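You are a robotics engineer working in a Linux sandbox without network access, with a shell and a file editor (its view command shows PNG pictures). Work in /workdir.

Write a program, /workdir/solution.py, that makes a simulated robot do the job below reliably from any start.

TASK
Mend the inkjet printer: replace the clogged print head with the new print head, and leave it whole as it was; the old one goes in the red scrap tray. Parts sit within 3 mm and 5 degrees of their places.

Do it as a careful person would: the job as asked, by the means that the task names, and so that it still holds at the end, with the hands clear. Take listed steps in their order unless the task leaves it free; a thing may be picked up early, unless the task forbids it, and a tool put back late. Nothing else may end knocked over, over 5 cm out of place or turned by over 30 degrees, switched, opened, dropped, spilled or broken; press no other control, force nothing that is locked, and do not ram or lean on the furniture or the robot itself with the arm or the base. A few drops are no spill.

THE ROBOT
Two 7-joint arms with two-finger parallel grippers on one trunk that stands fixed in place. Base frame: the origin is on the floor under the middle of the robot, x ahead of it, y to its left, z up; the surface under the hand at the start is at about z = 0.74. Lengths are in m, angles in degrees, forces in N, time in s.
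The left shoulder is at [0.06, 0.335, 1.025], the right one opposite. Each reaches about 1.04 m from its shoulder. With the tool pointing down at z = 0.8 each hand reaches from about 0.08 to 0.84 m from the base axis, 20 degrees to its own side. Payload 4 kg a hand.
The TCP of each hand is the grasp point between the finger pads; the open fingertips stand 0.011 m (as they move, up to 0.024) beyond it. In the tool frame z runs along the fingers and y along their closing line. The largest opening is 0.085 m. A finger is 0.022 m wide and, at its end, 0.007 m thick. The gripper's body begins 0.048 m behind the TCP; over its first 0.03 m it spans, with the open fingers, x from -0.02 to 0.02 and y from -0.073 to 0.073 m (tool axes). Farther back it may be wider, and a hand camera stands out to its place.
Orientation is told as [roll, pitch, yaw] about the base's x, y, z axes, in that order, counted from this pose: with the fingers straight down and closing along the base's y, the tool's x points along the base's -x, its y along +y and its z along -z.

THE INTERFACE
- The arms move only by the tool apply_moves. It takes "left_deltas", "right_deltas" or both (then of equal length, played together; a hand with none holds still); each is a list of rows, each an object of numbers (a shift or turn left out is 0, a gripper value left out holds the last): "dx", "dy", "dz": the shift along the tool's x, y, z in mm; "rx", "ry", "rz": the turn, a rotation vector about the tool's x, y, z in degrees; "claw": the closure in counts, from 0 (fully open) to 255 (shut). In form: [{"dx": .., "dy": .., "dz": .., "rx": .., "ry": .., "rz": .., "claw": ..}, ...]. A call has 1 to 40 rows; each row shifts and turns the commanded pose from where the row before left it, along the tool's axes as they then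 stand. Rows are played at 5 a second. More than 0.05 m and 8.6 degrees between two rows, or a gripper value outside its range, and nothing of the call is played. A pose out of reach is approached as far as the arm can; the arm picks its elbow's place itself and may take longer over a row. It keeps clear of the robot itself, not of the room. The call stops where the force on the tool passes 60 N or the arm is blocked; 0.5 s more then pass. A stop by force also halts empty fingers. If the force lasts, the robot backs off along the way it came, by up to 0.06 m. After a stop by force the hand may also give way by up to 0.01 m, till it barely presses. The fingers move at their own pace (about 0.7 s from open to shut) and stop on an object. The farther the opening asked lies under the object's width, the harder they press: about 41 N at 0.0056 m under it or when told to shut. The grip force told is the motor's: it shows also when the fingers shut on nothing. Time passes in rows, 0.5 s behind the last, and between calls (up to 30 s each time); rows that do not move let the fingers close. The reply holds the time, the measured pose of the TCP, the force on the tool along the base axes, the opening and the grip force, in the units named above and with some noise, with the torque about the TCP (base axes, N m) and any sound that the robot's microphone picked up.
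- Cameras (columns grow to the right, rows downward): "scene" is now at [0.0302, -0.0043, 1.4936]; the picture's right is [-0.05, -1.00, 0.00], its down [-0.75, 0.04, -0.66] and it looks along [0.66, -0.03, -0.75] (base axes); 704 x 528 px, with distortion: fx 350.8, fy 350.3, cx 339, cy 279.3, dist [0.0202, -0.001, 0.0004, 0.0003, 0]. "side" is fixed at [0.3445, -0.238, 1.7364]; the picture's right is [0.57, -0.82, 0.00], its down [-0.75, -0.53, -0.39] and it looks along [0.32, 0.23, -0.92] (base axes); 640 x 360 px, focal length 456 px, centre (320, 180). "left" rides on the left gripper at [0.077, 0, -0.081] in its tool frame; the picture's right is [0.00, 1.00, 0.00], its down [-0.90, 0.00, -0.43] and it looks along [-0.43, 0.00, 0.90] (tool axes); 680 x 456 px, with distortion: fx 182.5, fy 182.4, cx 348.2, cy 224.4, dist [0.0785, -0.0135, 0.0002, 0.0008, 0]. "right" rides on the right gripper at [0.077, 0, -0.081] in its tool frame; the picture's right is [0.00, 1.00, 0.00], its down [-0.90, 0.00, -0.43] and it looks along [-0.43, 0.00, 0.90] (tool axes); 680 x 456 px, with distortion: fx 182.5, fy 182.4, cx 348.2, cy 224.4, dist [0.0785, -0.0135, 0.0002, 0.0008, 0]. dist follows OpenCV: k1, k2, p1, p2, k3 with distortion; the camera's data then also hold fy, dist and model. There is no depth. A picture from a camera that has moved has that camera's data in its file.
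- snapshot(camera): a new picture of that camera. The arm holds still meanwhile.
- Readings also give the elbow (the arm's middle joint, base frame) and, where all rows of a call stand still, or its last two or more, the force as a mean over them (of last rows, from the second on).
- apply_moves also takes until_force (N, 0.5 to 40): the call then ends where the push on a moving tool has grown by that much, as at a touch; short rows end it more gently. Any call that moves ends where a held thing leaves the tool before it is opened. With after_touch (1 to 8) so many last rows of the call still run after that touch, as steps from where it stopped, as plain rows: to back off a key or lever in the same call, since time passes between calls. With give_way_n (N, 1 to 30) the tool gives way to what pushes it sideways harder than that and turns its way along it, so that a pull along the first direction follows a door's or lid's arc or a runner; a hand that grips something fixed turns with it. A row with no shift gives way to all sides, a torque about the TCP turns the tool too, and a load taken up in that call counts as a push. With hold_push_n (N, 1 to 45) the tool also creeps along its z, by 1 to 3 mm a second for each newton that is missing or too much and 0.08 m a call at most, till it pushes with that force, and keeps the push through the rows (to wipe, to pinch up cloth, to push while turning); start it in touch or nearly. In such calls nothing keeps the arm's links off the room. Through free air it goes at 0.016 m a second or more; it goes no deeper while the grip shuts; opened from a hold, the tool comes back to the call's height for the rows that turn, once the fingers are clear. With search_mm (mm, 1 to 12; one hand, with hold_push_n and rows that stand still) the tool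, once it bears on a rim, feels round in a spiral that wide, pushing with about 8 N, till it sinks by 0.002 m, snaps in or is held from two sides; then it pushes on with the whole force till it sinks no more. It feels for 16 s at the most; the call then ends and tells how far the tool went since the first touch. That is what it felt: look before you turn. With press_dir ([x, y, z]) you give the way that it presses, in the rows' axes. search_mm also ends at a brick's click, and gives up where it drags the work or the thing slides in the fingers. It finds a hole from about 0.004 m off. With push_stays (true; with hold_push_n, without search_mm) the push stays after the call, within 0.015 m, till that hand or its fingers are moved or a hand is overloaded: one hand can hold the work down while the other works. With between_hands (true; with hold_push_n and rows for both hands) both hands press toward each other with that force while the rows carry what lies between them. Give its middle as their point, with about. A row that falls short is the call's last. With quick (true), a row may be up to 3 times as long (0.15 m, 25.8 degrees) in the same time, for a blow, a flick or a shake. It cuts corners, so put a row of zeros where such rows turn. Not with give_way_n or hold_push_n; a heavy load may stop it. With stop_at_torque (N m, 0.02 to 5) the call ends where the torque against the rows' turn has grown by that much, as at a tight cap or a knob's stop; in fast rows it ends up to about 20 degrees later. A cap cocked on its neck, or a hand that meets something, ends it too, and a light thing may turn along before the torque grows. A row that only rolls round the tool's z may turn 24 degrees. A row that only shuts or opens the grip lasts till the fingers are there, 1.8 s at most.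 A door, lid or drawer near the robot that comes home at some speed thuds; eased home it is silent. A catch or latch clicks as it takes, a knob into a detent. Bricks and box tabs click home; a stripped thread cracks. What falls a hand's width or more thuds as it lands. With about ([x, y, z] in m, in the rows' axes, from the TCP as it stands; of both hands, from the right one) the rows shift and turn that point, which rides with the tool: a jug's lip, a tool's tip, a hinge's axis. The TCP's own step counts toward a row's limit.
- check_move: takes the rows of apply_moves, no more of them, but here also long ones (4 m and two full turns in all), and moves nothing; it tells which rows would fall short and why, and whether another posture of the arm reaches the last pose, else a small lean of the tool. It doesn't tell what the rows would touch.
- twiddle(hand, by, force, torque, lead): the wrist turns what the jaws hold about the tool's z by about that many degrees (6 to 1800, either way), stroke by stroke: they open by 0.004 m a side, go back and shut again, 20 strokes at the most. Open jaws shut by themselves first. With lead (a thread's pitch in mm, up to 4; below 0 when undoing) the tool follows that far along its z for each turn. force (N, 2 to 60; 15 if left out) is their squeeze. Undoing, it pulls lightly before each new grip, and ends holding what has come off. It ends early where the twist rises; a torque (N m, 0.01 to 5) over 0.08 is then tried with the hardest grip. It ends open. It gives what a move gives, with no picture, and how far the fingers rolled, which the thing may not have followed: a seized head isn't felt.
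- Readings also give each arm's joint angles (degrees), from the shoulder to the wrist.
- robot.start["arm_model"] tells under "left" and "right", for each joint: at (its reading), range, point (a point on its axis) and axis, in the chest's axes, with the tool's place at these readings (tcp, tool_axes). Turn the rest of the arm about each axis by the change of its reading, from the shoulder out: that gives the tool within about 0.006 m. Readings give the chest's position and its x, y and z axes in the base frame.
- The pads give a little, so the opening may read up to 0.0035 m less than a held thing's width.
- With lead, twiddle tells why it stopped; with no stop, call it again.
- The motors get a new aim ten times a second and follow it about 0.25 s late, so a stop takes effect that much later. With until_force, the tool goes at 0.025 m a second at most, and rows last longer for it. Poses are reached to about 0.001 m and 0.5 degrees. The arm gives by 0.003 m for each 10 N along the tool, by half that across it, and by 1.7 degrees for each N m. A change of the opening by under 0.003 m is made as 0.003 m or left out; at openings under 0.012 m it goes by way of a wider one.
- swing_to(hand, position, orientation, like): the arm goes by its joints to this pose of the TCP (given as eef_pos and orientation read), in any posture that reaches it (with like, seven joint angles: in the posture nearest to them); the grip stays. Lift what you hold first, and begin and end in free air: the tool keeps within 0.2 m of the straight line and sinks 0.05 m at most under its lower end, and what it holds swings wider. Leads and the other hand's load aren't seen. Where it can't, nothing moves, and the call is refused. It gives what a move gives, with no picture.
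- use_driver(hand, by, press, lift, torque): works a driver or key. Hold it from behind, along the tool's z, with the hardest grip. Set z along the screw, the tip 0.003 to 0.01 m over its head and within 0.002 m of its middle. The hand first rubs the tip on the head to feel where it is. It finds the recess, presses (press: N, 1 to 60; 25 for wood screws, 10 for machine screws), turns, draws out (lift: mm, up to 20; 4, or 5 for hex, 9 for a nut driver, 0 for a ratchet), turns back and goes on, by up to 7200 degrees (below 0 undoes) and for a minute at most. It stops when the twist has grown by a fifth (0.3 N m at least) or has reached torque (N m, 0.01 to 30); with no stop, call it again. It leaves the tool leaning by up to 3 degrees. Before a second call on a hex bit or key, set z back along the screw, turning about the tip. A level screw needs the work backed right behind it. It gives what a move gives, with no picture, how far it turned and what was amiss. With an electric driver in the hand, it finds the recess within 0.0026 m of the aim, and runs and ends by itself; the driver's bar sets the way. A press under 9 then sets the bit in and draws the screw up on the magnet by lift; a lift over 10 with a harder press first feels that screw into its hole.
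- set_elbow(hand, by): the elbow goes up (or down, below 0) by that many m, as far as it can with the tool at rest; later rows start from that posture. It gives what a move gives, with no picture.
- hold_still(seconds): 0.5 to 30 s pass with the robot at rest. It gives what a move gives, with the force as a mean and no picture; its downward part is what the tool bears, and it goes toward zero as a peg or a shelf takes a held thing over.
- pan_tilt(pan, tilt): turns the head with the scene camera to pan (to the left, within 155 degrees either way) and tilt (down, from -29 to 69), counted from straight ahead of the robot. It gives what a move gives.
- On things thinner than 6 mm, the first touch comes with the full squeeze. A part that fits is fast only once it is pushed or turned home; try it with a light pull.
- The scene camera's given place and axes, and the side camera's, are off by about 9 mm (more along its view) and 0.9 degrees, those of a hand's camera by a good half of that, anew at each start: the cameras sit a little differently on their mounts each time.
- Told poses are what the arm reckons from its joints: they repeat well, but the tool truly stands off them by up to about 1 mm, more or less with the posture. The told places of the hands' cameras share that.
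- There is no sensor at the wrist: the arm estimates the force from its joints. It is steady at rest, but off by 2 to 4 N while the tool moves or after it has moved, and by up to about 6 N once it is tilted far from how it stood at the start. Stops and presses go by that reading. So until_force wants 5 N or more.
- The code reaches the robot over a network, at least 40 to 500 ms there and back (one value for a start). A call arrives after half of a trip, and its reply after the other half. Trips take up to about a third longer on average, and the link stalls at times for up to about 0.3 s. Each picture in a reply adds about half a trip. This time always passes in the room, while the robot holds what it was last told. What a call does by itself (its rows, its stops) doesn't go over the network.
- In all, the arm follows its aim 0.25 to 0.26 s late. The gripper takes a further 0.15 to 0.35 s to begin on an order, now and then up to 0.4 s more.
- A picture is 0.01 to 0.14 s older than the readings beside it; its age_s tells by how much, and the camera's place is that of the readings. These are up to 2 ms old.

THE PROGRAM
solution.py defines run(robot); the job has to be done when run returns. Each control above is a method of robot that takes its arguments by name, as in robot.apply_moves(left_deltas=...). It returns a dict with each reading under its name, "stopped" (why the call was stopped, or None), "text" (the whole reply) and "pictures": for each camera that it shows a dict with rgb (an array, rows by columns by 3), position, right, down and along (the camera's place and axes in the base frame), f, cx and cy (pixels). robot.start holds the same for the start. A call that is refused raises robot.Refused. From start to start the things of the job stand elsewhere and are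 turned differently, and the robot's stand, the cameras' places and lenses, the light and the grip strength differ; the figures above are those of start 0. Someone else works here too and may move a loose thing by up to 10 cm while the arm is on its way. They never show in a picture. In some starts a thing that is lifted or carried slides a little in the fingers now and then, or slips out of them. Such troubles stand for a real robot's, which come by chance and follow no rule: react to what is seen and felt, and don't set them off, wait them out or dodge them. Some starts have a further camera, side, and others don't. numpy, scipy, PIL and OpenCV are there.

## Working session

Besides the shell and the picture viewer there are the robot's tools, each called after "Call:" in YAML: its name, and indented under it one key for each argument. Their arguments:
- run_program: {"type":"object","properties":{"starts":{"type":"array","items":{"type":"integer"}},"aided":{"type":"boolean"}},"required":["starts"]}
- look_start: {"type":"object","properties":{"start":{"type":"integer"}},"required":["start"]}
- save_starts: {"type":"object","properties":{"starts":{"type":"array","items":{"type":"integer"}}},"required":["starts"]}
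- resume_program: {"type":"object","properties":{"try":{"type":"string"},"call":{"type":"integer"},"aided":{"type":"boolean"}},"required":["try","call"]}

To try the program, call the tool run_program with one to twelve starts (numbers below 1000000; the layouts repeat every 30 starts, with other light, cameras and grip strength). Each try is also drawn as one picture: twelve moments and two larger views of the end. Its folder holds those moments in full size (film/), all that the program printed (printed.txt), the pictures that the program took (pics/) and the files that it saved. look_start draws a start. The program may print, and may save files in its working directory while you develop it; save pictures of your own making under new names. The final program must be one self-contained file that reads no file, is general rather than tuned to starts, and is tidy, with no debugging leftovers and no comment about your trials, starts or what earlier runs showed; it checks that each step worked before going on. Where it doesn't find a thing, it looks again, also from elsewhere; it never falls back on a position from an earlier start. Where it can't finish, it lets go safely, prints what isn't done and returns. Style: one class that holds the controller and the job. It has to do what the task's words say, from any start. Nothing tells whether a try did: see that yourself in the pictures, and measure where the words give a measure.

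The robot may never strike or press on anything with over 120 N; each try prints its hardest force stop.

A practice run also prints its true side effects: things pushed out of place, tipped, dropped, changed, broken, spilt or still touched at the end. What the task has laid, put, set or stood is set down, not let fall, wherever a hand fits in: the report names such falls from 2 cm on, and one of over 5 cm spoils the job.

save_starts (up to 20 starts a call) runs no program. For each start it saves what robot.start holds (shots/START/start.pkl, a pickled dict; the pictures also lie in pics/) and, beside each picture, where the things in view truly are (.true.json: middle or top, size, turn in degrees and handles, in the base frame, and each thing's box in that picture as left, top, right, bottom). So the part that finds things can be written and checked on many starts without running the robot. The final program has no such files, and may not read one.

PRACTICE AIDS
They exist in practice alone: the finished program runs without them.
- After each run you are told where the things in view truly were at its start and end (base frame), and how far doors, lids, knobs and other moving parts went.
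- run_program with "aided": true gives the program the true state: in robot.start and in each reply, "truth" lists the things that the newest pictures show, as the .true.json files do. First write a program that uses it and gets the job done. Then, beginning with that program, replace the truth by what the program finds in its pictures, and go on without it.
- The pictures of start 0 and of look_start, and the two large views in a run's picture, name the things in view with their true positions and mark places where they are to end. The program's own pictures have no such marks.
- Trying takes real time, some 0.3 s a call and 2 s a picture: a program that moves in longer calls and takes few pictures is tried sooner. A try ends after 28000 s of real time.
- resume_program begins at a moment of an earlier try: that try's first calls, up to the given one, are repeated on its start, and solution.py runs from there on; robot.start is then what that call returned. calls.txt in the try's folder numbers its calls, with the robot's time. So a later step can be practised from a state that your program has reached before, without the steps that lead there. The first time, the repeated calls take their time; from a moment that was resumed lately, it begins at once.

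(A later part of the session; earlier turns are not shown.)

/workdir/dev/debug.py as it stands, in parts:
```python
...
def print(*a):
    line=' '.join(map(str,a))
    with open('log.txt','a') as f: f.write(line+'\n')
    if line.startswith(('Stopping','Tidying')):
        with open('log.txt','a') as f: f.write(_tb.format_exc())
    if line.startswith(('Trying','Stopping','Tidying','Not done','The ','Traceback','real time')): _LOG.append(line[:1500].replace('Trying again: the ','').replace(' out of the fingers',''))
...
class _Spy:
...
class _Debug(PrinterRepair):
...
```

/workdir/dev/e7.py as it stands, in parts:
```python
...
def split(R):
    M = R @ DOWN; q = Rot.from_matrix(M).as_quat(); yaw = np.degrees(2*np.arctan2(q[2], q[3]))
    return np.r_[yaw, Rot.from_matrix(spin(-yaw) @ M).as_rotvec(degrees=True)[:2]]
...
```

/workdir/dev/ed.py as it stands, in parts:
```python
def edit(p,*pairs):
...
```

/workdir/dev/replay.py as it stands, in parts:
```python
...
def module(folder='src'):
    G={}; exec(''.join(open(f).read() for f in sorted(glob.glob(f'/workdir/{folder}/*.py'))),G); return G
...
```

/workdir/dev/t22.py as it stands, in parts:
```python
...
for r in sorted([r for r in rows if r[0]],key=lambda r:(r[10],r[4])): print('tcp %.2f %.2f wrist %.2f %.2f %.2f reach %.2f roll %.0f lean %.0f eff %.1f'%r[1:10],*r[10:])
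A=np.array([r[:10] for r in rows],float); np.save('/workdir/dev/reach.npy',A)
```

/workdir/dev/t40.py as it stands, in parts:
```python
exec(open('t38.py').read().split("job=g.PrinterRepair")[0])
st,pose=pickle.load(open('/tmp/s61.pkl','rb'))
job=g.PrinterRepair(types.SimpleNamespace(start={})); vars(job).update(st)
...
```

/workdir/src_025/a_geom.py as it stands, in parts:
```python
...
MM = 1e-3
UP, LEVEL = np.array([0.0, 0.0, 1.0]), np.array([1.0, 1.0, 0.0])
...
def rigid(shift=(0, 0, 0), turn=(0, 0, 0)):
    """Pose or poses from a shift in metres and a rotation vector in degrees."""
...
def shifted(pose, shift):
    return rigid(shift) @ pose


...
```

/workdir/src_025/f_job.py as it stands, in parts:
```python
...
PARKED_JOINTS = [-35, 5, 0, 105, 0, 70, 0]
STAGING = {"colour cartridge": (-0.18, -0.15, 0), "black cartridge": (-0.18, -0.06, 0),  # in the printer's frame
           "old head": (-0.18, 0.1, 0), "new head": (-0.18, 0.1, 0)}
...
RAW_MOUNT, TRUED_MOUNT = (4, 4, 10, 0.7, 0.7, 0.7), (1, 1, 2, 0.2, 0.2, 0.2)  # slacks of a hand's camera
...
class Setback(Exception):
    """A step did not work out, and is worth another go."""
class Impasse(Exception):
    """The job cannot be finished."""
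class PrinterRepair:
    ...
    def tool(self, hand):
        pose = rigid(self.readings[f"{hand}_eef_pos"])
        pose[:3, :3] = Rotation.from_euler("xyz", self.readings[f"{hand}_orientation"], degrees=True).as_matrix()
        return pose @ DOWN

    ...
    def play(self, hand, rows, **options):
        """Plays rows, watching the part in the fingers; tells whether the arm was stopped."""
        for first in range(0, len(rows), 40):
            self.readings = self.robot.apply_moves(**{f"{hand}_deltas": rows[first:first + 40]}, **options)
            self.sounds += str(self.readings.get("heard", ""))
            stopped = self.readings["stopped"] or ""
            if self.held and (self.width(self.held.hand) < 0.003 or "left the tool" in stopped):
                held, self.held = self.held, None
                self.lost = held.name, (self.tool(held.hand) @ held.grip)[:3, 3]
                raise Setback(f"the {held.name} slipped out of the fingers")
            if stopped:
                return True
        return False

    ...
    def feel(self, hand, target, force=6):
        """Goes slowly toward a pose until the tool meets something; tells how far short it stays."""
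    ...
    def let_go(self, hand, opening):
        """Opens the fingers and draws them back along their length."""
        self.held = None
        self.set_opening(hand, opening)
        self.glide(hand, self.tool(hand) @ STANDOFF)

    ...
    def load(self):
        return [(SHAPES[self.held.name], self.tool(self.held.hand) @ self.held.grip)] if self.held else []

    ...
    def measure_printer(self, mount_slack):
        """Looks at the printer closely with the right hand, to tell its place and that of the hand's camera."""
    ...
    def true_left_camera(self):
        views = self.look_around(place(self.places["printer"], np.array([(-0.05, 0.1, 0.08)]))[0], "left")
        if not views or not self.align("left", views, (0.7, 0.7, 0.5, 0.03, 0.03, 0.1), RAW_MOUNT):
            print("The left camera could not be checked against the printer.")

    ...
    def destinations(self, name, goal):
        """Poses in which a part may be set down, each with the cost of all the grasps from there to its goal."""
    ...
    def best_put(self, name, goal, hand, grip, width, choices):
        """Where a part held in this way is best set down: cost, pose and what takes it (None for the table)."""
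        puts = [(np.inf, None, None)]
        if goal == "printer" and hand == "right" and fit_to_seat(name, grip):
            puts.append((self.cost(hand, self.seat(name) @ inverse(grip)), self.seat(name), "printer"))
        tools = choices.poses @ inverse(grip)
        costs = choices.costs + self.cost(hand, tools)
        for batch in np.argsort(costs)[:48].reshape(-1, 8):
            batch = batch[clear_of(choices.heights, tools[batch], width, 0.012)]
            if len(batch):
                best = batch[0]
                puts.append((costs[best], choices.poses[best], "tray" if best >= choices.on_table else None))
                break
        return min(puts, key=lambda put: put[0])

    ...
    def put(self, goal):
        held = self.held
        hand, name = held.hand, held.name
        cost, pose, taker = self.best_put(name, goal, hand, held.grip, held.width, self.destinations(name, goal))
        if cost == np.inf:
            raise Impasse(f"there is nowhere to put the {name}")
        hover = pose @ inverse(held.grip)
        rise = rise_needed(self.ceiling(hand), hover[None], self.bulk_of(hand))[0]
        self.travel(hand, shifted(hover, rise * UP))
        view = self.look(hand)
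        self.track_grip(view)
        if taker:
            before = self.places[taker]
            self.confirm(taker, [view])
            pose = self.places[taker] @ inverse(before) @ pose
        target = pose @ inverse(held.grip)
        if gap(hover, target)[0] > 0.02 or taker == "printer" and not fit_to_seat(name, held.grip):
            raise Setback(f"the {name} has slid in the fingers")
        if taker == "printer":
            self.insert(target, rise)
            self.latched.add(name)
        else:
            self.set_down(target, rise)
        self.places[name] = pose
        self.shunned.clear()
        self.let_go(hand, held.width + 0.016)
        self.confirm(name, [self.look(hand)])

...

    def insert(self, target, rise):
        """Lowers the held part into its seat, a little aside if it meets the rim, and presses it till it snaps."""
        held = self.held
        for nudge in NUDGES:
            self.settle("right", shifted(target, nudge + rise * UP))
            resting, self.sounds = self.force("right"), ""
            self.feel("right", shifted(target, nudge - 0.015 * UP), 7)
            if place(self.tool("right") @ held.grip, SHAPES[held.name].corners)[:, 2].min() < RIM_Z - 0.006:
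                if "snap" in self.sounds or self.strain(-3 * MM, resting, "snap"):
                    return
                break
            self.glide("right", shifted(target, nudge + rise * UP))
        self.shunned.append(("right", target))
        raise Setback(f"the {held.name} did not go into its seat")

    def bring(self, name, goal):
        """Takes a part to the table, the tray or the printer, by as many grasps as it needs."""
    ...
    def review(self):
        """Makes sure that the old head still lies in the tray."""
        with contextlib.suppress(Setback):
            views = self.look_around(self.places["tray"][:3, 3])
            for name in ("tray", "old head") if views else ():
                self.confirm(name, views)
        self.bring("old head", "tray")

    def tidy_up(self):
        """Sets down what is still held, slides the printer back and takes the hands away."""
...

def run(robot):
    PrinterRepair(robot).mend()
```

```bash
cd /workdir; cat > /tmp/e.py <<'EOF'
import sys; sys.path.insert(0,'/workdir/dev')
from ed import edit
edit('/workdir/src/f_job.py',
('''        for batch in np.argsort(costs)[:48].reshape(-1, 8):
''','''        order = np.argsort(costs)[:np.isfinite(costs).sum()]
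        for batch in np.array_split(order, len(order) // 8 + 1):
'''),
('''        hand, name = held.hand, held.name
        cost, pose, taker = self.best_put(name, goal, hand, held.grip, held.width, self.destinations(name, goal))
        if cost == np.inf:
            raise Impasse(f"there is nowhere to put the {name}")
''','''        hand, name, choices = held.hand, held.name, self.destinations(held.name, goal)
        choices.heights -= 2.5 * MM  # a grip is never quite as planned, so a fingertip may touch down first
        cost, pose, taker = self.best_put(name, goal, hand, held.grip, held.width, choices)
        if cost == np.inf:
            self.shunned.append((hand, self.tool(hand)))
            self.lay_down()
            raise Setback(f"the {name} could not be put anywhere as it was held")
'''),
('''    def insert(self, target, rise):
''','''    def lay_down(self):
        """Lowers the held part on whatever is below it, and lets go."""
        held = self.held
        self.feel(held.hand, shifted(self.tool(held.hand), -0.2 * UP))
        self.lost = held.name, (self.tool(held.hand) @ held.grip)[:3, 3]
        self.let_go(held.hand, held.width + held.gape)

    def insert(self, target, rise):
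'''),
('''                    held = self.held
                    self.feel(held.hand, shifted(self.tool(held.hand), -0.2 * UP))
                    self.let_go(held.hand, held.width + held.gape)
''','''                    self.lay_down()
'''))
EOF
python3 /tmp/e.py; diff src_025/f_job.py src/f_job.py
cat > dev/mk61.py <<'EOF'
from replay import *
import zlib,base64
G=module(); g=types.SimpleNamespace(**G)
st,pose=pickle.load(open('/tmp/s61.pkl','rb'))
z=base64.b64encode(zlib.compress(np.uint8(np.round((st['clutter'][::2,::2]-0.74)/0.002)+0).tobytes()+np.uint8(st['bulk'][::2,::2]).tobytes(),9)).decode()
pl=dict(st['places']); pl['black cartridge']=g.rigid((.383,-.265,.7655),(0,0,30))
open('cont.py','w').write('''

def run(robot):
    import zlib,base64
    job=_Debug(_Spy(robot))
    job.places={k:np.array(v) for k,v in %r.items()}; job.latched={'new head'}
    a=np.frombuffer(zlib.decompress(base64.b64decode(%r)),np.uint8).reshape(2,450,300).repeat(2,1).repeat(2,2)
    job.clutter,job.bulk=np.float32(0.74+0.002*a[0]),a[1]>0
    job.measure_printer(RAW_MOUNT); job.true_left_camera()
    job.home=rigid((0.617,-0.19,0.74))
    try:
        for step in [("black cartridge","printer"),("colour cartridge","printer")]: job.bring(*step)
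        job.review(); print("The job is done")
    except Exception as e: print("Stopping:",e)
    job.tidy_up(); _bi.print(' | '.join(_LOG)[-1400:])
'''%({k:v.tolist() for k,v in pl.items()},z))
EOF
cd dev; python3 mk61.py; ./build.sh debug cont
```

```text
415c415,416
<         for batch in np.argsort(costs)[:48].reshape(-1, 8):
---
>         order = np.argsort(costs)[:np.isfinite(costs).sum()]
>         for batch in np.array_split(order, len(order) // 8 + 1):
546,547c547,549
<         hand, name = held.hand, held.name
<         cost, pose, taker = self.best_put(name, goal, hand, held.grip, held.width, self.destinations(name, goal))
---
>         hand, name, choices = held.hand, held.name, self.destinations(held.name, goal)
>         choices.heights -= 2.5 * MM  # a grip is never quite as planned, so a fingertip may touch down first
>         cost, pose, taker = self.best_put(name, goal, hand, held.grip, held.width, choices)
549c551,553
<             raise Impasse(f"there is nowhere to put the {name}")
---
>             self.shunned.append((hand, self.tool(hand)))
>             self.lay_down()
>             raise Setback(f"the {name} could not be put anywhere as it was held")
579a584,590
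>     def lay_down(self):
>         """Lowers the held part on whatever is below it, and lets go."""
>         held = self.held
>         self.feel(held.hand, shifted(self.tool(held.hand), -0.2 * UP))
>         self.lost = held.name, (self.tool(held.hand) @ held.grip)[:3, 3]
>         self.let_go(held.hand, held.width + held.gape)
> 
688,690c699
<                     held = self.held
<                     self.feel(held.hand, shifted(self.tool(held.hand), -0.2 * UP))
<                     self.let_go(held.hand, held.width + held.gape)
---
>                     self.lay_down()
1650 solution.py
```

Call:
resume_program:
  try: "027_start61"
  call: 241

```text
start 61: the program ran to its end; ended at 1302 s after 301 calls; force stops 0; side effects: none; picture: runs/028_start61/film.png
truly, at the start (base frame, m): new print head middle [0.696, 0.09, 0.765], turned -49.0 degrees; black ink cartridge middle [0.621, -0.174, 0.85], turned -90.0 degrees; colour ink cartridge middle [0.621, -0.201, 0.85], turned -90.0 degrees; clogged print head middle [0.616, -0.19, 0.835], turned -90.0 degrees; scrap tray top [0.57, 0.105, 0.744], turned -90.0 degrees; red scrap tray middle [0.57, 0.105, 0.755], turned -90.0 degrees; inkjet printer middle [0.64, -0.19, 0.802], turned -90.0 degrees
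truly, at the end (base frame, m): new print head middle [0.615, -0.191, 0.835], turned -90.0 degrees; black ink cartridge middle [0.62, -0.175, 0.85], turned -90.0 degrees; colour ink cartridge middle [0.62, -0.202, 0.85], turned -90.0 degrees; clogged print head middle [0.569, 0.108, 0.769], turned 15.0 degrees; scrap tray top [0.57, 0.105, 0.744], turned -90.0 degrees; key cap middle [0.523, -0.611, 0.746], turned -116.0 degrees; key cap middle [0.527, -0.663, 0.746], turned -79.0 degrees; key cap middle [0.582, -0.612, 0.746], turned -125.0 degrees; key cap middle [0.578, -0.665, 0.746], turned -107.0 degrees; key cap middle [0.633, -0.612, 0.746], turned -59.0 degrees; key cap middle [0.632, -0.666, 0.746], turned -59.0 degrees
black cartridge lies another way round. | left arm cannot reach there. | left arm did not get where it was going. | left arm cannot reach there. | left arm did not get where it was going. | left arm did not get where it was going. | left arm did not get where it was going. | black cartridge slipped. | black cartridge is not where it was. | black cartridge slipped. | colour cartridge is not where it was. | The job is done
```

```bash
cd /workdir; grep -vE "^      #|sighting" runs/028_start61/log.txt | cut -c1-330 | head -150
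```

```text
    look 001_right
    look 002_right
    look 003_right
    fit share 0.82 mount p[-0.5, -0.3, 10.8] r[-0.0, -0.1, 0.1]
  measured printer: p[564.3, -207.7, 740.0] yaw 0.6 tilt 0.0 mount p[-0.5, -0.3, 10.8] r[-0.0, -0.1, 0.1]
    look 004_left
    look 005_left
    look 006_left
    fit share 0.77 mount p[-2.1, -0.1, 14.1] r[0.2, 0.2, -0.2]
PICK black cartridge printer right seating True w 53 gape 0.02 p[383.0, -265.0, 799.0] yaw 120.0 tilt 0.0 1.5 s
    look 007_right
  confirm black cartridge
    twin merit 1.96 pattern 0.00 vs 1.80 -2.58 SURE p[382.2, -264.4, 764.2] yaw -160.8 tilt 179.8
    look 008_right
    look 009_right
Trying again: the black cartridge lies another way round.
PICK black cartridge printer left seating False w 53 gape 0.02 p[373.2, -249.4, 782.5] yaw 119.9 tilt 44.9 1.5 s
    look 010_left
  confirm black cartridge
  confirmed black cartridge: p[382.3, -264.9, 764.7] yaw 115.3 tilt 179.8
    look 011_left
  grip known black cartridge: p[382.3, -264.9, 764.7] yaw 115.3 tilt 179.8
  grip seen  black cartridge: p[383.2, -267.0, 764.3] yaw -35.7 tilt 179.8 | vs ref 2.3 mm 0.3 deg
PUT black cartridge printer
      CHECK left hand would fall short: row 23 (row 23: joint 2, 7 at its end (1 is at the shoulder); short by 0.004 m and 7.0 degrees; another posture of the arm reaches the last pose)
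Trying again: the left arm cannot reach there.
PUT black cartridge printer
Trying again: the left arm did not get where it was going.
PUT black cartridge printer
      CHECK left hand would fall short: row 5, 6, 7 (row 5: joint 2, 7 at its end (1 is at the shoulder); short by 0.014 m and 1.0 degrees; another posture of the arm reaches the last pose)
Trying again: the left arm cannot reach there.
PUT black cartridge printer
Trying again: the left arm did not get where it was going.
PUT black cartridge printer
    look 012_left
  grip known black cartridge: p[355.0, -274.8, 787.5] yaw -14.3 tilt 89.8
  grip seen  black cartridge: p[354.5, -276.7, 785.3] yaw -14.3 tilt 90.3 | vs ref 1.6 mm 0.2 deg
Trying again: the left arm did not get where it was going.
PUT black cartridge printer
Trying again: the left arm did not get where it was going.
PUT black cartridge printer
    look 013_left
  grip known black cartridge: p[325.3, -268.6, 788.9] yaw -30.1 tilt 90.4
  grip seen  black cartridge: p[324.7, -269.6, 787.3] yaw -30.1 tilt 89.7 | vs ref 1.2 mm 0.9 deg
    look 014_left
  confirm black cartridge
  confirmed black cartridge: p[324.9, -269.8, 749.9] yaw -29.6 tilt 90.1
PICK black cartridge printer left seating False w 52 gape 0.02 p[324.7, -270.1, 767.7] yaw 150.4 tilt 0.1 1.4 s
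    look 015_left
  confirm black cartridge
  confirmed black cartridge: p[325.6, -267.0, 750.1] yaw -29.6 tilt 90.1
    look 016_left
  grip known black cartridge: p[325.6, -267.0, 750.1] yaw -29.6 tilt 90.1
  grip seen  black cartridge: p[325.1, -267.0, 748.5] yaw -29.8 tilt 90.1 | vs ref 1.7 mm 0.3 deg
PUT black cartridge printer
    look 017_left
  grip known black cartridge: p[355.2, -269.1, 762.8] yaw -149.6 tilt 90.3
  grip seen  black cartridge: p[355.2, -269.2, 761.5] yaw -149.7 tilt 90.3 | vs ref 0.7 mm 0.1 deg
    look 018_left
  confirm black cartridge
  confirmed black cartridge: p[355.6, -269.7, 750.0] yaw -150.1 tilt 90.0
PICK black cartridge printer left seating False w 53 gape 0.02 p[346.5, -253.8, 768.0] yaw 119.9 tilt 45.0 1.4 s
    look 019_left
  confirm black cartridge
  confirmed black cartridge: p[356.4, -270.2, 749.7] yaw -150.0 tilt 90.1
    look 020_left
  grip known black cartridge: p[356.4, -270.2, 749.7] yaw -150.0 tilt 90.1
PUT black cartridge printer
Trying again: the black cartridge slipped out of the fingers.
HUNT ('black cartridge', array([ 0.35534098, -0.26894048,  0.78665875]))
    look 021_right
    look 022_right
    look 023_right
  found black cartridge: p[402.6, -254.3, 749.5] yaw 140.8 tilt 90.4 45 s
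PICK black cartridge printer left seating False w 52 gape 0.02 p[399.1, -250.9, 767.7] yaw 140.9 tilt 15.0 1.2 s
    look 024_left
  confirm black cartridge
    twin merit 0.11 pattern 0.00 vs -1.01 0.00 unsure p[389.6, -242.2, 765.6] yaw 140.4 tilt 90.0
Trying again: the black cartridge is not where it was.
HUNT ('black cartridge', array([ 0.40262627, -0.25433256,  0.74948145]))
    look 025_right
    look 026_right
    look 027_right
    twin merit 2.29 pattern 0.32 vs 2.37 0.00 SURE p[350.9, -238.1, 749.3] yaw -38.5 tilt 90.0
    twin merit 2.28 pattern 0.37 vs 2.36 0.00 SURE p[350.9, -238.2, 749.3] yaw -38.8 tilt 89.9
  found black cartridge: p[350.9, -238.2, 749.3] yaw -38.8 tilt 89.9 43 s
PICK black cartridge printer left seating False w 52 gape 0.02 p[351.2, -238.0, 767.1] yaw 140.9 tilt 0.4 1.3 s
    look 028_left
  confirm black cartridge
  confirmed black cartridge: p[351.5, -238.6, 749.5] yaw -38.8 tilt 89.9
    look 029_left
  grip known black cartridge: p[351.5, -238.6, 749.5] yaw -38.8 tilt 89.9
  grip seen  black cartridge: p[351.1, -237.9, 748.9] yaw -39.0 tilt 89.9 | vs ref 0.9 mm 0.4 deg
PUT black cartridge printer
    look 030_left
  grip known black cartridge: p[295.4, -268.4, 762.2] yaw -45.1 tilt 90.1
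  grip seen  black cartridge: p[295.2, -268.0, 761.5] yaw -45.3 tilt 90.1 | vs ref 0.3 mm 0.0 deg
    look 031_left
  confirm black cartridge
  confirmed black cartridge: p[296.4, -269.0, 749.6] yaw -44.5 tilt 90.0
PICK black cartridge printer left seating False w 53 gape 0.02 p[309.2, -256.0, 767.6] yaw -134.5 tilt 45.0 1.3 s
    look 032_left
  confirm black cartridge
  confirmed black cartridge: p[295.6, -270.4, 750.2] yaw -44.1 tilt 89.9
    look 033_left
  grip known black cartridge: p[295.6, -270.4, 750.2] yaw -44.1 tilt 89.9
  grip seen  black cartridge: p[295.1, -271.1, 750.8] yaw -44.1 tilt 91.5 | vs ref 1.1 mm 1.6 deg
PUT black cartridge printer
Trying again: the black cartridge slipped out of the fingers.
HUNT ('black cartridge', array([ 0.3228801 , -0.27028757,  0.78449026]))
    look 034_right
    look 035_right
    look 036_right
    twin merit 3.52 pattern 1.00 vs 3.57 0.00 SURE p[319.7, -280.0, 749.3] yaw -55.4 tilt 90.1
    twin merit 3.53 pattern 1.00 vs 3.54 0.00 SURE p[319.7, -280.0, 749.3] yaw -55.1 tilt 89.9
  found black cartridge: p[319.7, -280.0, 749.3] yaw -55.1 tilt 89.9 44 s
PICK black cartridge printer left seating False w 53 gape 0.02 p[328.8, -273.7, 768.0] yaw -145.1 tilt 29.9 1.3 s
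    look 037_left
  confirm black cartridge
  confirmed black cartridge: p[319.6, -281.8, 750.0] yaw -55.0 tilt 89.8
    look 038_left
  grip known black cartridge: p[319.6, -281.8, 750.0] yaw -55.0 tilt 89.8
  grip seen  black cartridge: p[318.6, -282.2, 749.6] yaw -55.0 tilt 89.8 | vs ref 1.1 mm 0.0 deg
PUT black cartridge printer
    look 039_left
  grip known black cartridge: p[386.8, -269.2, 778.6] yaw -150.2 tilt 0.1
  grip seen  black cartridge: p[387.4, -269.4, 778.5] yaw -150.2 tilt 0.2 | vs ref 0.8 mm 0.2 deg
    look 040_left
  confirm black cartridge
  confirmed black cartridge: p[385.9, -268.7, 765.8] yaw -149.5 tilt 0.2
PICK black cartridge printer right seating True w 53 gape 0.02 p[385.9, -268.6, 799.3] yaw 120.5 tilt 0.2 1.5 s
    look 041_right
  confirm black cartridge
  confirmed black cartridge: p[383.7, -266.4, 765.4] yaw -149.8 tilt 0.1
    look 042_right
  grip known black cartridge: p[383.7, -266.4, 765.4] yaw -149.8 tilt 0.1
  grip seen  black cartridge: p[383.8, -266.5, 765.0] yaw -149.8 tilt 0.4 | vs ref 0.4 mm 0.4 deg
PUT black cartridge printer
    look 043_right
  grip known black cartridge: p[569.4, -190.6, 907.4] yaw 0.8 tilt 0.1
  grip seen  black cartridge: p[568.7, -189.6, 899.5] yaw 0.8 tilt 0.4 | vs ref 7.5 mm 0.0 deg
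  confirm printer
    fit share 0.85 mount p[0.0, 0.0, 0.0] r[0.0, 0.0, 0.0]
  confirmed printer: p[564.6, -207.3, 740.0] yaw 0.7 tilt 0.0
    look 044_right
  confirm black cartridge
    fit share 0.87 mount p[0.0, 0.0, 0.0] r[0.0, 0.0, 0.0]
  confirmed black cartridge: p[569.4, -191.3, 850.0] yaw 0.6 tilt 0.0
PICK colour cartridge printer right seating True w 53 gape 0.02 p[387.0, -361.0, 799.0] yaw -90.0 tilt 0.0 1.3 s
    look 045_right
```

View /workdir/runs/028_start61/film.png

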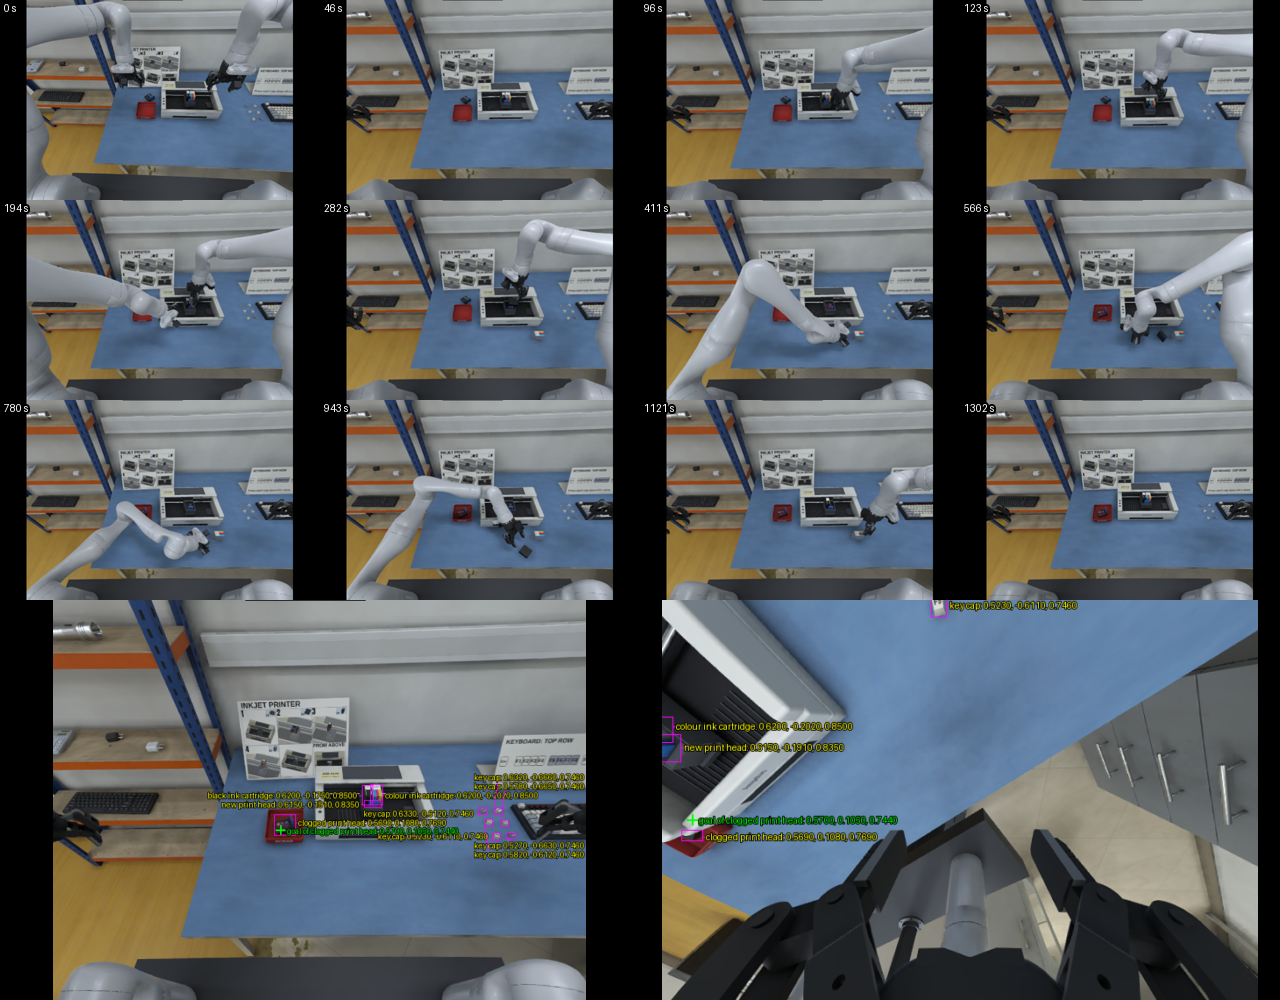

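```bash
cd /workdir; awk '/look 010_left/{c=1} c{print} /look 021_right/{exit}' runs/028_start61/log.txt | grep -v sighting | sed -E "s/^ +//; s/ apply//; s/, / /g" | cut -c1-260
```

```text
look 010_left
confirm black cartridge
confirmed black cartridge: p[382.3 -264.9 764.7] yaw 115.3 tilt 179.8
#42 l 3 t 684.3 [0.3524 -0.2127 0.825] [-0.5 45.1 119.6] F [-2.8 1.1 1.6] w 0.0731 j [23 66 -65 115 130 54 -100]   
#43 l 20 t 688.8 [0.3728 -0.2498 0.7823] [0.1 44.8 120.0] F [-2.2 0.5 0.9] w 0.0731 j [26 72 -62 106 133 52 -98] {'until_force': 7}  
#44 l 1 t 690.9 [0.3733 -0.2498 0.7827] [0.1 44.8 119.7] F [-2.2 1.0 0.5] w 0.0532 j [26 72 -62 106 133 51 -97]   
look 011_left
grip known black cartridge: p[382.3 -264.9 764.7] yaw 115.3 tilt 179.8
grip seen  black cartridge: p[383.2 -267.0 764.3] yaw -35.7 tilt 179.8 | vs ref 2.3 mm 0.3 deg
PUT black cartridge printer
CHECK left hand would fall short: row 23 (row 23: joint 2 7 at its end (1 is at the shoulder); short by 0.004 m and 7.0 degrees; another posture of the arm reaches the last pose)
Trying again: the left arm cannot reach there.
PUT black cartridge printer
#48 l 26 t 700.7 [0.3885 -0.2495 0.8201] [6.7 -44.6 -97.9] F [-2.2 0.0 0.5] w 0.0532 j [28 122 -143 98 132 93 -175]  stopped in row 24 (left hand): the arm was blocked; the commanded pose is now the measured 
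Trying again: the left arm did not get where it was going.
PUT black cartridge printer
CHECK left hand would fall short: row 5 6 7 (row 5: joint 2 7 at its end (1 is at the shoulder); short by 0.014 m and 1.0 degrees; another posture of the arm reaches the last pose)
Trying again: the left arm cannot reach there.
PUT black cartridge printer
#51 l 5 t 705.3 [0.3972 -0.2469 0.8271] [6.9 -45.2 -96.4] F [-2.4 0.0 -0.1] w 0.0532 j [28 122 -144 99 134 94 -176]  stopped in row 3 (left hand): the arm was blocked; the commanded pose is now the measured  
Trying again: the left arm did not get where it was going.
PUT black cartridge printer
#53 l 8 t 709.1 [0.3596 -0.2574 0.8051] [2.1 -45.2 -106.7] F [-1.5 0.3 -0.1] w 0.0532 j [28 122 -143 92 122 90 -164]   
look 012_left
grip known black cartridge: p[355.0 -274.8 787.5] yaw -14.3 tilt 89.8
grip seen  black cartridge: p[354.5 -276.7 785.3] yaw -14.3 tilt 90.3 | vs ref 1.6 mm 0.2 deg
#55 l 4 t 711.4 [0.3566 -0.2565 0.8] [1.6 -45.0 -106.6] F [-2.6 -0.4 -0.3] w 0.0532 j [27 122 -142 92 121 89 -164]  stopped in row 3 (left hand): the arm was blocked (upper arm on something outside); the co 
Trying again: the left arm did not get where it was going.
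PUT black cartridge printer
#57 l 9 t 714.4 [0.3595 -0.2255 0.8067] [2.0 -45.0 -106.6] F [-2.2 -0.7 0.3] w 0.0532 j [22 122 -139 96 118 90 -166]  stopped in row 5 (left hand): the arm was blocked (upper arm on something outside); the co 
Trying again: the left arm did not get where it was going.
PUT black cartridge printer
#59 l 8 t 718.1 [0.3344 -0.2532 0.8066] [0.2 -44.7 -119.8] F [-2.0 0.3 -0.3] w 0.0532 j [25 117 -136 84 106 88 -151]   
look 013_left
grip known black cartridge: p[325.3 -268.6 788.9] yaw -30.1 tilt 90.4
grip seen  black cartridge: p[324.7 -269.6 787.3] yaw -30.1 tilt 89.7 | vs ref 1.2 mm 0.9 deg
#61 l 3 t 720.5 [0.3358 -0.2543 0.8087] [0.6 -45.2 -120.5] F [-2.4 -0.4 -1.1] w 0.0532 j [25 117 -136 83 105 88 -150]   
#62 l 19 t 724.2 [0.3341 -0.2534 0.7696] [0.5 -45.1 -119.9] F [-2.0 -0.9 1.5] w 0.0532 j [16 110 -112 83 93 68 -151] {'until_force': 6} stopped in row 16 (left hand): the force on the tool changed by as much as was asked; the  
#63 l 6 t 725.4 [0.3342 -0.2534 0.7696] [0.4 -45.2 -119.8] F [-1.8 -1.3 2.1] w 0.0532 j [16 110 -112 83 93 68 -151] {'until_force': 6} stopped in row 3 (left hand): the force on the tool changed by as much as was asked; the c 
#64 l 1 t 726.8 [0.3342 -0.2534 0.7696] [0.4 -45.2 -119.8] F [-1.8 -1.1 1.4] w 0.0689 j [16 110 -112 83 93 68 -151]   
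#65 l 7 t 728.7 [0.3547 -0.216 0.8118] [0.4 -45.2 -119.9] F [-2.3 -1.5 -0.8] w 0.0689 j [11 107 -114 86 89 72 -151]   
look 014_left
confirm black cartridge
confirmed black cartridge: p[324.9 -269.8 749.9] yaw -29.6 tilt 90.1
PICK black cartridge printer left seating False w 52 gape 0.02 p[324.7 -270.1 767.7] yaw 150.4 tilt 0.1 1.4 s
#67 l 1 t 732.8 [0.3547 -0.2161 0.8116] [0.4 -45.2 -119.8] F [-2.3 -1.6 -0.7] w 0.072 j [11 107 -114 86 89 72 -151]   
#69 l 22 t 738.0 [0.3253 -0.2702 0.8277] [0.0 -0.2 150.2] F [-1.1 1.3 -0.5] w 0.072 j [46 84 -99 49 91 100 -66]   
look 015_left
confirm black cartridge
confirmed black cartridge: p[325.6 -267.0 750.1] yaw -29.6 tilt 90.1
#71 l 3 t 740.6 [0.3251 -0.2669 0.8279] [0.0 -0.2 150.2] F [-1.3 0.5 -0.1] w 0.072 j [46 84 -99 50 91 100 -66]   
#72 l 21 t 745.4 [0.3258 -0.2673 0.7672] [-0.3 0.2 150.7] F [-1.7 0.6 0.6] w 0.072 j [45 89 -96 53 93 96 -68] {'until_force': 7}  
#73 l 1 t 747.2 [0.3257 -0.2673 0.7673] [-0.4 0.2 150.7] F [-1.9 0.4 0.8] w 0.0521 j [45 89 -96 52 93 96 -68]   
look 016_left
grip known black cartridge: p[325.6 -267.0 750.1] yaw -29.6 tilt 90.1
grip seen  black cartridge: p[325.1 -267.0 748.5] yaw -29.8 tilt 90.1 | vs ref 1.7 mm 0.3 deg
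PUT black cartridge printer
#76 l 20 t 754.6 [0.355 -0.2689 0.78] [-0.6 0.6 30.3] F [-2.6 1.1 -0.7] w 0.0521 j [44 88 -97 49 93 96 57]   
look 017_left
grip known black cartridge: p[355.2 -269.1 762.8] yaw -149.6 tilt 90.3
grip seen  black cartridge: p[355.2 -269.2 761.5] yaw -149.7 tilt 90.3 | vs ref 0.7 mm 0.1 deg
#78 l 3 t 757.1 [0.3559 -0.2687 0.78] [-0.1 0.3 30.3] F [-2.7 1.1 -0.2] w 0.0521 j [44 88 -97 48 92 96 58]   
#79 l 10 t 759.2 [0.3557 -0.2695 0.7673] [-0.4 0.2 30.4] F [-1.7 0.9 0.6] w 0.0521 j [44 89 -97 48 94 95 57] {'until_force': 6} stopped in row 8 (left hand): the force on the tool changed by as much as was asked; the c 
#80 l 5 t 760.4 [0.3557 -0.2692 0.7672] [-0.5 0.2 30.4] F [-2.3 -0.1 0.5] w 0.0521 j [44 89 -96 48 93 95 57] {'until_force': 6} stopped in row 3 (left hand): the force on the tool changed by as much as was asked; the c 
#81 l 1 t 761.6 [0.3558 -0.2692 0.7672] [-0.5 0.2 29.9] F [-1.8 -0.3 0.1] w 0.0675 j [44 89 -96 48 93 95 57]   
#82 l 7 t 763.5 [0.3554 -0.2681 0.8271] [-0.5 0.2 29.9] F [-1.0 0.6 -1.5] w 0.0675 j [45 84 -98 46 91 99 58]   
look 018_left
confirm black cartridge
confirmed black cartridge: p[355.6 -269.7 750.0] yaw -150.1 tilt 90.0
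PICK black cartridge printer left seating False w 53 gape 0.02 p[346.5 -253.8 768.0] yaw 119.9 tilt 45.0 1.4 s
#84 l 1 t 767.5 [0.3554 -0.2681 0.8269] [-0.5 0.2 29.9] F [-1.1 0.6 -1.5] w 0.0728 j [45 84 -98 46 91 99 58]   
#86 l 21 t 772.5 [0.3256 -0.2173 0.8109] [0.0 44.7 120.2] F [-3.3 0.5 -0.2] w 0.0728 j [24 99 -98 116 138 90 -74]   
look 019_left
confirm black cartridge
confirmed black cartridge: p[356.4 -270.2 749.7] yaw -150.0 tilt 90.1
#88 l 3 t 775.2 [0.3262 -0.2174 0.8102] [-0.2 45.1 119.6] F [-2.7 0.3 0.6] w 0.0728 j [23 99 -97 116 139 90 -74]   
#89 l 21 t 780.0 [0.3477 -0.2553 0.7671] [-0.3 45.1 119.6] F [-2.9 0.4 1.5] w 0.0728 j [24 103 -94 107 144 82 -70] {'until_force': 7}  
#90 l 3 t 781.1 [0.3471 -0.2546 0.7676] [0.4 45.2 120.4] F [-2.4 0.8 1.6] w 0.0728 j [24 103 -94 108 144 82 -71]   
#91 l 1 t 783.0 [0.3472 -0.2546 0.7679] [0.3 45.3 120.3] F [-2.4 0.6 1.8] w 0.0532 j [24 103 -94 108 144 82 -71]   
look 020_left
grip known black cartridge: p[356.4 -270.2 749.7] yaw -150.0 tilt 90.1
PUT black cartridge printer
#94 l 26 t 790.2 [0.3588 -0.2516 0.8053] [17.3 -40.4 -126.1] F [-1.9 -0.3 1.1] w 0.0308 j [20 116 -126 94 116 81 -158]  stopped in row 21 (left hand): the held thing left the tool; the commanded pose is now the 
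Trying again: the black cartridge slipped out of the fingers.
HUNT ('black cartridge' array([ 0.35534098 -0.26894048  0.78665875]))
#96 l 31 t 797.4 [0.3199 0.5204 1.0195] [0.0 -0.1 -145.2] F [-1.3 0.6 0.2] w 0.0 j [-89 55 -114 106 49 99 -63]   
#97 r 1 t 798.1 [0.3201 -0.5188 1.0217] [0.4 0.2 144.8] F [0.6 -0.9 -2.9] w 0.0848 j [-101 22 -86 106 24 74 -27]   
#99 r 15 t 802.2 [0.3553 -0.2693 0.8596] [0.1 0.3 87.6] F [-0.5 -1.0 -0.5] w 0.0848 j [-10 20 -28 127 16 36 -121]   
look 021_right
```

```bash
cd /workdir; grep -l "something outside" runs/*/log.txt runs/*/printed.txt 2>/dev/null; grep -h "blocked" runs/01[2-9]*/log.txt runs/02*/log.txt | sed -E 's/.* j \[([^]]*)\].*(stopped.*)/\1 | \2/' | cut -c1-170 | sort | uniq -c | sort -rn | head -30
python3 - <<'EOF'
import glob,re,os,numpy as np
rows=[]
for f in sorted(glob.glob('/workdir/runs/0[12]*/log.txt')):
    m={'l':[],'r':[]}
    for l in open(f):
        x=re.match(r'\s+#\d+ \S+ ([lr]) .* j \[([^]]*)\]',l)
        if x: m[x[1]].append(list(map(int,x[2].split(','))))
    if m['l'] and m['r']:
        a,b=np.abs(np.array(m['l'])[:,1]),np.abs(np.array(m['r'])[:,1])
        rows.append((f.split('/')[-2],a.max(),(a>95).sum(),b.max(),(b>95).sum()))
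print(len(rows))
for r in rows:
    if r[1]>90 or r[3]>90: print(r)
print(np.percentile([r[1] for r in rows],[10,50,90]),np.percentile([r[3] for r in rows],[10,50,90]))
EOF
python3 - <<'EOF'
import pickle
s=pickle.load(open('/workdir/shots/0/start.pkl','rb')) 
import json
print(json.dumps(s['arm_model']['left'])[:2500]); print([k for k in s if k!='pictures'])
EOF
ls /workdir/dev | tail -22
```

```text
runs/028_start61/log.txt
      1 28, 122, -144, 99, 134, 94, -176 | stopped in row 3 (left hand): the arm was blocked; the commanded pose is now the measured  
      1 28, 122, -143, 98, 132, 93, -175 | stopped in row 24 (left hand): the arm was blocked; the commanded pose is now the measured 
      1 27, 122, -142, 92, 121, 89, -164 | stopped in row 3 (left hand): the arm was blocked (upper arm on something outside); the co 
      1 22, 122, -139, 96, 118, 90, -166 | stopped in row 5 (left hand): the arm was blocked (upper arm on something outside); the co 
46
('015_start16', np.int64(66), np.int64(0), np.int64(103), np.int64(7))
('018_start13', np.int64(110), np.int64(6), np.int64(68), np.int64(0))
('028_start61', np.int64(122), np.int64(18), np.int64(62), np.int64(0))
[59.  66.5 79.5] [54.5 66.  76.5]
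{"at": [-2.13, 32.59, -41.86, 73.77, 21.42, 81.31, 141.68], "range": [[-175.0, 175.0], [-126.0, 126.0], [-175.0, 175.0], [2.0, 145.0], [-175.0, 175.0], [-117.0, 117.0], [-175.0, 175.0]], "point": [[0.06, 0.33, -0.1284], [0.0598, 0.3354, 0.0], [0.1728, 0.3459, 0.1773], [0.2826, 0.3453, 0.3568], [0.441, 0.2128, 0.3279], [0.5231, 0.1477, 0.3121], [0.5234, 0.1477, 0.1446]], "axis": [[0.0, 0.0, -1.0], [-0.0371, 0.9993, 0.0], [0.5382, 0.02, 0.8426], [0.5343, 0.7651, -0.3594], [0.7763, -0.6124, -0.1497], [0.6196, 0.7849, 0.0018], [0.0022, 0.0005, -1.0]], "slides": [false, false, false, false, false, false, false], "tcp": [0.5237, 0.1478, 0.0026], "tool_axes": [[-1.0, -0.0007, -0.0022], [-0.0007, 1.0, 0.0005], [0.0022, 0.0005, -1.0]]}
['stopped', 'text', 't', 'left_eef_pos', 'left_orientation', 'left_force', 'left_wrist_torque', 'left_gripper_width', 'left_grasp_force', 'left_joint angles', 'left_elbow', 'right_eef_pos', 'right_orientation', 'right_force', 'right_wrist_torque', 'right_gripper_width', 'right_grasp_force', 'right_joint angles', 'right_elbow', 'chest position', 'chest axes', 'head pan, tilt', 'arm_model']
t3.py
t30.py
t31.py
t32.py
t33.py
t34.py
t35.py
t36.py
t37.py
t38.py
t39.py
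t4.py
t40.py
t5.py
t6.py
t7.py
t8.py
t9.py
torq.py
tr.py
tri.py
true22.pkl
```

```bash
cd /workdir; for r in 015_start16 018_start13; do echo == $r; grep -E "^      #|PICK|PUT|HUNT|Trying|RAKE" runs/$r/log.txt | sed -E "s/^ +//; s/ apply//; s/, / /g; s/ F \[[^]]*\]//" | cut -c1-150 | awk '{l[NR]=$0; if (match($0,/j \[-?[0-9]+ -?[0-9]+/)) {split(substr($0,RSTART+3,RLENGTH-3),a," "); if (a[2]>95) hit[NR]=1}} END{for(i=1;i<=NR;i++){p=0; for(k=-2;k<=3;k++) if(hit[i+k]) p=1; if(p) print l[i]}}'; done
cat > dev/kin.py <<'EOF'
from replay import *
from scipy.optimize import least_squares
S=pickle.load(open('/workdir/shots/0/start.pkl','rb'))
def fk(hand,q):
    m=S['arm_model'][hand]; T=np.eye(4); elbow=None
    for k in range(7):
        R=np.eye(4); R[:3,:3]=Rot.from_rotvec(np.radians(q[k]-m['at'][k])*np.array(m['axis'][k])).as_matrix(); p=np.array(m['point'][k]); R[:3,3]=p-R[:3,:3]@p
        if k==3: elbow=(T@np.append(p,1))[:3]+(0,0,1.0246)
        T=T@R
    P=np.eye(4); P[:3,:3]=np.array(m['tool_axes']).T; P[:3,3]=m['tcp']; P=T@P; P[2,3]+=1.0246
    return P,elbow
def ik(hand,P,q0,z=None):
    def f(q):
        T,e=fk(hand,q); r=[*(T-P)[:3,3]*10,*Rot.from_matrix(T[:3,:3]@P[:3,:3].T).as_rotvec()]
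        return r+[0.3*(e[2]-z)]+list(1e-5*(q-q0))
    return least_squares(f,np.array(q0,float)).x
if __name__=='__main__':
    for q in ([28,122,-143,92,122,90,-164],[26,72,-62,106,133,51,-97],[24,103,-94,108,144,82,-71],[45,89,-96,52,93,96,-68]):
        q=np.array(q,float); P,e=fk('left',q); print(q,P[:3,3].round(3),e.round(3))
        for z in np.arange(e[2],1.4,0.05):
            q=ik('left',P,q,z); print('   ',round(z,2),q.round(),fk('left',q)[1].round(3))
EOF
cd dev; python3 kin.py
```

```text
== 015_start16
#449 r 3 t 1077.5 [0.5303 -0.2989 0.8248] [0.2 -29.9 92.0] w 0.0728 j [-40 52 -43 95 4 48 -83]   
#450 r 1 t 1079.5 [0.5303 -0.299 0.8251] [0.1 -29.9 92.0] w 0.0532 j [-40 52 -43 95 4 48 -83]   
PUT colour cartridge printer
#453 r 31 t 1088.7 [0.3639 -0.3599 0.7879] [-0.4 60.3 -120.2] w 0.0532 j [-104 102 -78 129 60 43 56]   
#455 r 3 t 1091.4 [0.3612 -0.3647 0.7929] [-0.5 60.3 -120.3] w 0.0532 j [-105 102 -79 128 59 45 57]   
#456 r 6 t 1092.9 [0.3614 -0.3645 0.783] [0.4 60.5 -119.4] w 0.0532 j [-106 103 -78 128 60 44 58] {'until_force': 6} stopped in row 4 (right hand): th
#457 r 4 t 1094.1 [0.3611 -0.3648 0.7829] [0.4 60.6 -119.8] w 0.0532 j [-106 103 -78 128 60 44 58] {'until_force': 6} stopped in row 2 (right hand): t
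#458 r 1 t 1095.6 [0.3611 -0.3648 0.7829] [0.3 60.6 -119.8] w 0.0688 j [-106 103 -78 128 60 44 58]   
#459 r 7 t 1097.7 [0.3347 -0.4095 0.8125] [0.3 60.6 -119.8] w 0.0688 j [-112 101 -84 124 50 54 65]   
PICK colour cartridge printer right seating True w 53 gape 0.02 p[374.0 -341.2 799.1] yaw -120.2 tilt 0.1 0.4 s
#461 r 1 t 1100.9 [0.3348 -0.4094 0.8125] [0.3 60.6 -119.9] w 0.0728 j [-112 101 -84 124 50 54 65]   
#463 r 12 t 1104.4 [0.3748 -0.342 0.8586] [-0.3 0.3 -120.4] w 0.0728 j [-53 43 -76 125 52 56 6]   
#465 r 3 t 1107.2 [0.3737 -0.3431 0.8585] [0.0 -0.1 -120.4] w 0.0728 j [-53 43 -76 125 52 57 5]   
== 018_start13
#391 l 3 t 903.2 [0.427 -0.1797 0.8029] [-0.1 -30.1 -3.6] w 0.0724 j [36 71 -68 84 97 83 65]   
#392 l 1 t 905.1 [0.426 -0.1807 0.8037] [-0.3 -30.2 -3.1] w 0.0532 j [36 71 -68 84 97 83 64]   
PUT new head printer
#395 l 30 t 914.8 [0.379 -0.059 0.8641] [1.3 59.8 91.0] w 0.0532 j [-24 100 -96 125 108 41 -15]   
#397 l 3 t 917.0 [0.377 -0.0601 0.8627] [1.2 59.7 91.5] w 0.0532 j [-24 100 -96 126 110 42 -17]   
#398 l 38 t 924.8 [0.3767 -0.062 0.7662] [0.3 60.3 90.7] w 0.0532 j [-27 110 -83 123 122 36 -13] {'until_force': 6} stopped in row 36 (left hand): the
#399 l 6 t 926.0 [0.3767 -0.0618 0.7662] [0.2 60.2 90.6] w 0.0532 j [-27 110 -83 123 122 36 -13] {'until_force': 6} stopped in row 3 (left hand): the 
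#400 l 1 t 927.2 [0.3767 -0.0618 0.7662] [0.2 60.2 90.6] w 0.0688 j [-27 110 -83 123 122 36 -13]   
#401 l 7 t 929.2 [0.3763 -0.0092 0.7956] [0.3 60.2 90.7] w 0.0688 j [-35 103 -82 127 112 32 -7]   
PICK new head printer right seating True w 8 gape 0.02 p[377.3 -122.5 796.3] yaw -179.8 tilt 0.0 3.9 s
#404 l 29 t 938.7 [0.3203 0.5196 1.0215] [-0.1 0.0 -145.2] w 0.0688 j [-96 42 -104 106 41 87 -50]   
[  28.  122. -143.   92.  122.   90. -164.] [ 0.36 -0.26  0.81] [0.385 0.176 0.805]
    0.8 [  28.  122. -143.   92.  122.   90. -164.] [0.385 0.176 0.805]
    0.85 [  19.  114. -125.   92.  112.   77. -170.] [0.429 0.217 0.855]
    0.9 [  15.  107. -112.   91.  105.   66. -173.] [0.454 0.241 0.905]
    0.95 [  12.  100. -102.   91.   99.   57. -175.] [0.468 0.255 0.955]
    1.0 [  11.   94.  -93.   91.   93.   47. -176.] [0.475 0.262 1.005]
    1.05 [  11.   87.  -84.   91.   86.   38. -175.] [0.474 0.261 1.055]
    1.1 [  12.   80.  -74.   91.   76.   29. -172.] [0.466 0.254 1.105]
    1.15 [  14.   73.  -64.   91.   61.   20. -163.] [0.45  0.239 1.155]
    1.2 [  19.   65.  -51.   92.   22.   12. -131.] [0.422 0.214 1.205]
    1.25 [ 28.  57. -32.  92. -50.  17. -69.] [0.373 0.169 1.255]
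    1.3 [ 48.  52.   2.  93. -84.  38. -50.] [0.286 0.088 1.284]
    1.35 [ 48.  52.   2.  93. -84.  38. -50.] [0.285 0.087 1.284]
[ 26.  72. -62. 106. 133.  51. -97.] [ 0.376 -0.251  0.784] [0.422 0.163 1.16 ]
    1.16 [ 26.  72. -62. 106. 133.  51. -97.] [0.422 0.163 1.16 ]
    1.21 [  31.   65.  -51.  106.  135.   42. -108.] [0.388 0.143 1.21 ]
    1.26 [  40.   56.  -33.  107.  142.   32. -127.] [0.33  0.109 1.26 ]
    1.31 [  63.   50.    1.  107.  178.   22. -180.] [0.212 0.045 1.294]
    1.36 [  63.   50.    2.  107.  179.   22. -181.] [0.211 0.045 1.294]
[ 24. 103. -94. 108. 144.  82. -71.] [ 0.348 -0.253  0.767] [0.441 0.174 0.936]
    0.94 [ 24. 103. -94. 108. 144.  82. -71.] [0.441 0.174 0.936]
    0.99 [ 24.  96. -86. 108. 141.  76. -78.] [0.448 0.172 0.986]
    1.04 [ 24.  89. -79. 108. 139.  70. -85.] [0.448 0.167 1.036]
    1.09 [ 26.  82. -71. 108. 138.  64. -93.] [0.439 0.158 1.086]
    1.14 [  28.   75.  -63.  108.  137.   57. -101.] [0.421 0.144 1.136]
    1.19 [  33.   68.  -52.  108.  138.   49. -111.] [0.39  0.125 1.186]
    1.24 [  41.   60.  -38.  109.  143.   40. -127.] [0.339 0.097 1.236]
    1.29 [  66.   52.    0.  110.  172.   27. -177.] [0.201 0.029 1.283]
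    1.34 [  66.   52.    1.  110.  173.   27. -179.] [0.198 0.028 1.283]
    1.39 [  66.   52.    1.  110.  173.   27. -179.] [0.198 0.028 1.283]
[ 45.  89. -96.  52.  93.  96. -68.] [ 0.329 -0.265  0.764] [0.366 0.041 1.038]
    1.04 [ 45.  89. -96.  52.  93.  96. -68.] [0.366 0.041 1.038]
    1.09 [ 45.  82. -79.  52.  77.  87. -67.] [0.362 0.044 1.088]
    1.14 [ 47.  75. -60.  52.  59.  78. -63.] [0.342 0.039 1.138]
    1.19 [ 53.  68. -35.  53.  35.  69. -54.] [0.296 0.022 1.188]
    1.24 [ 67.  63.   2.  54.  -2.  64. -36.] [ 0.214 -0.012  1.215]
    1.29 [ 67.  63.   2.  54.  -2.  64. -36.] [ 0.213 -0.012  1.216]
    1.34 [ 67.  63.   2.  54.  -2.  63. -36.] [ 0.213 -0.012  1.216]
    1.39 [ 67.  63.   2.  54.  -2.  63. -36.] [ 0.213 -0.012  1.217]
```

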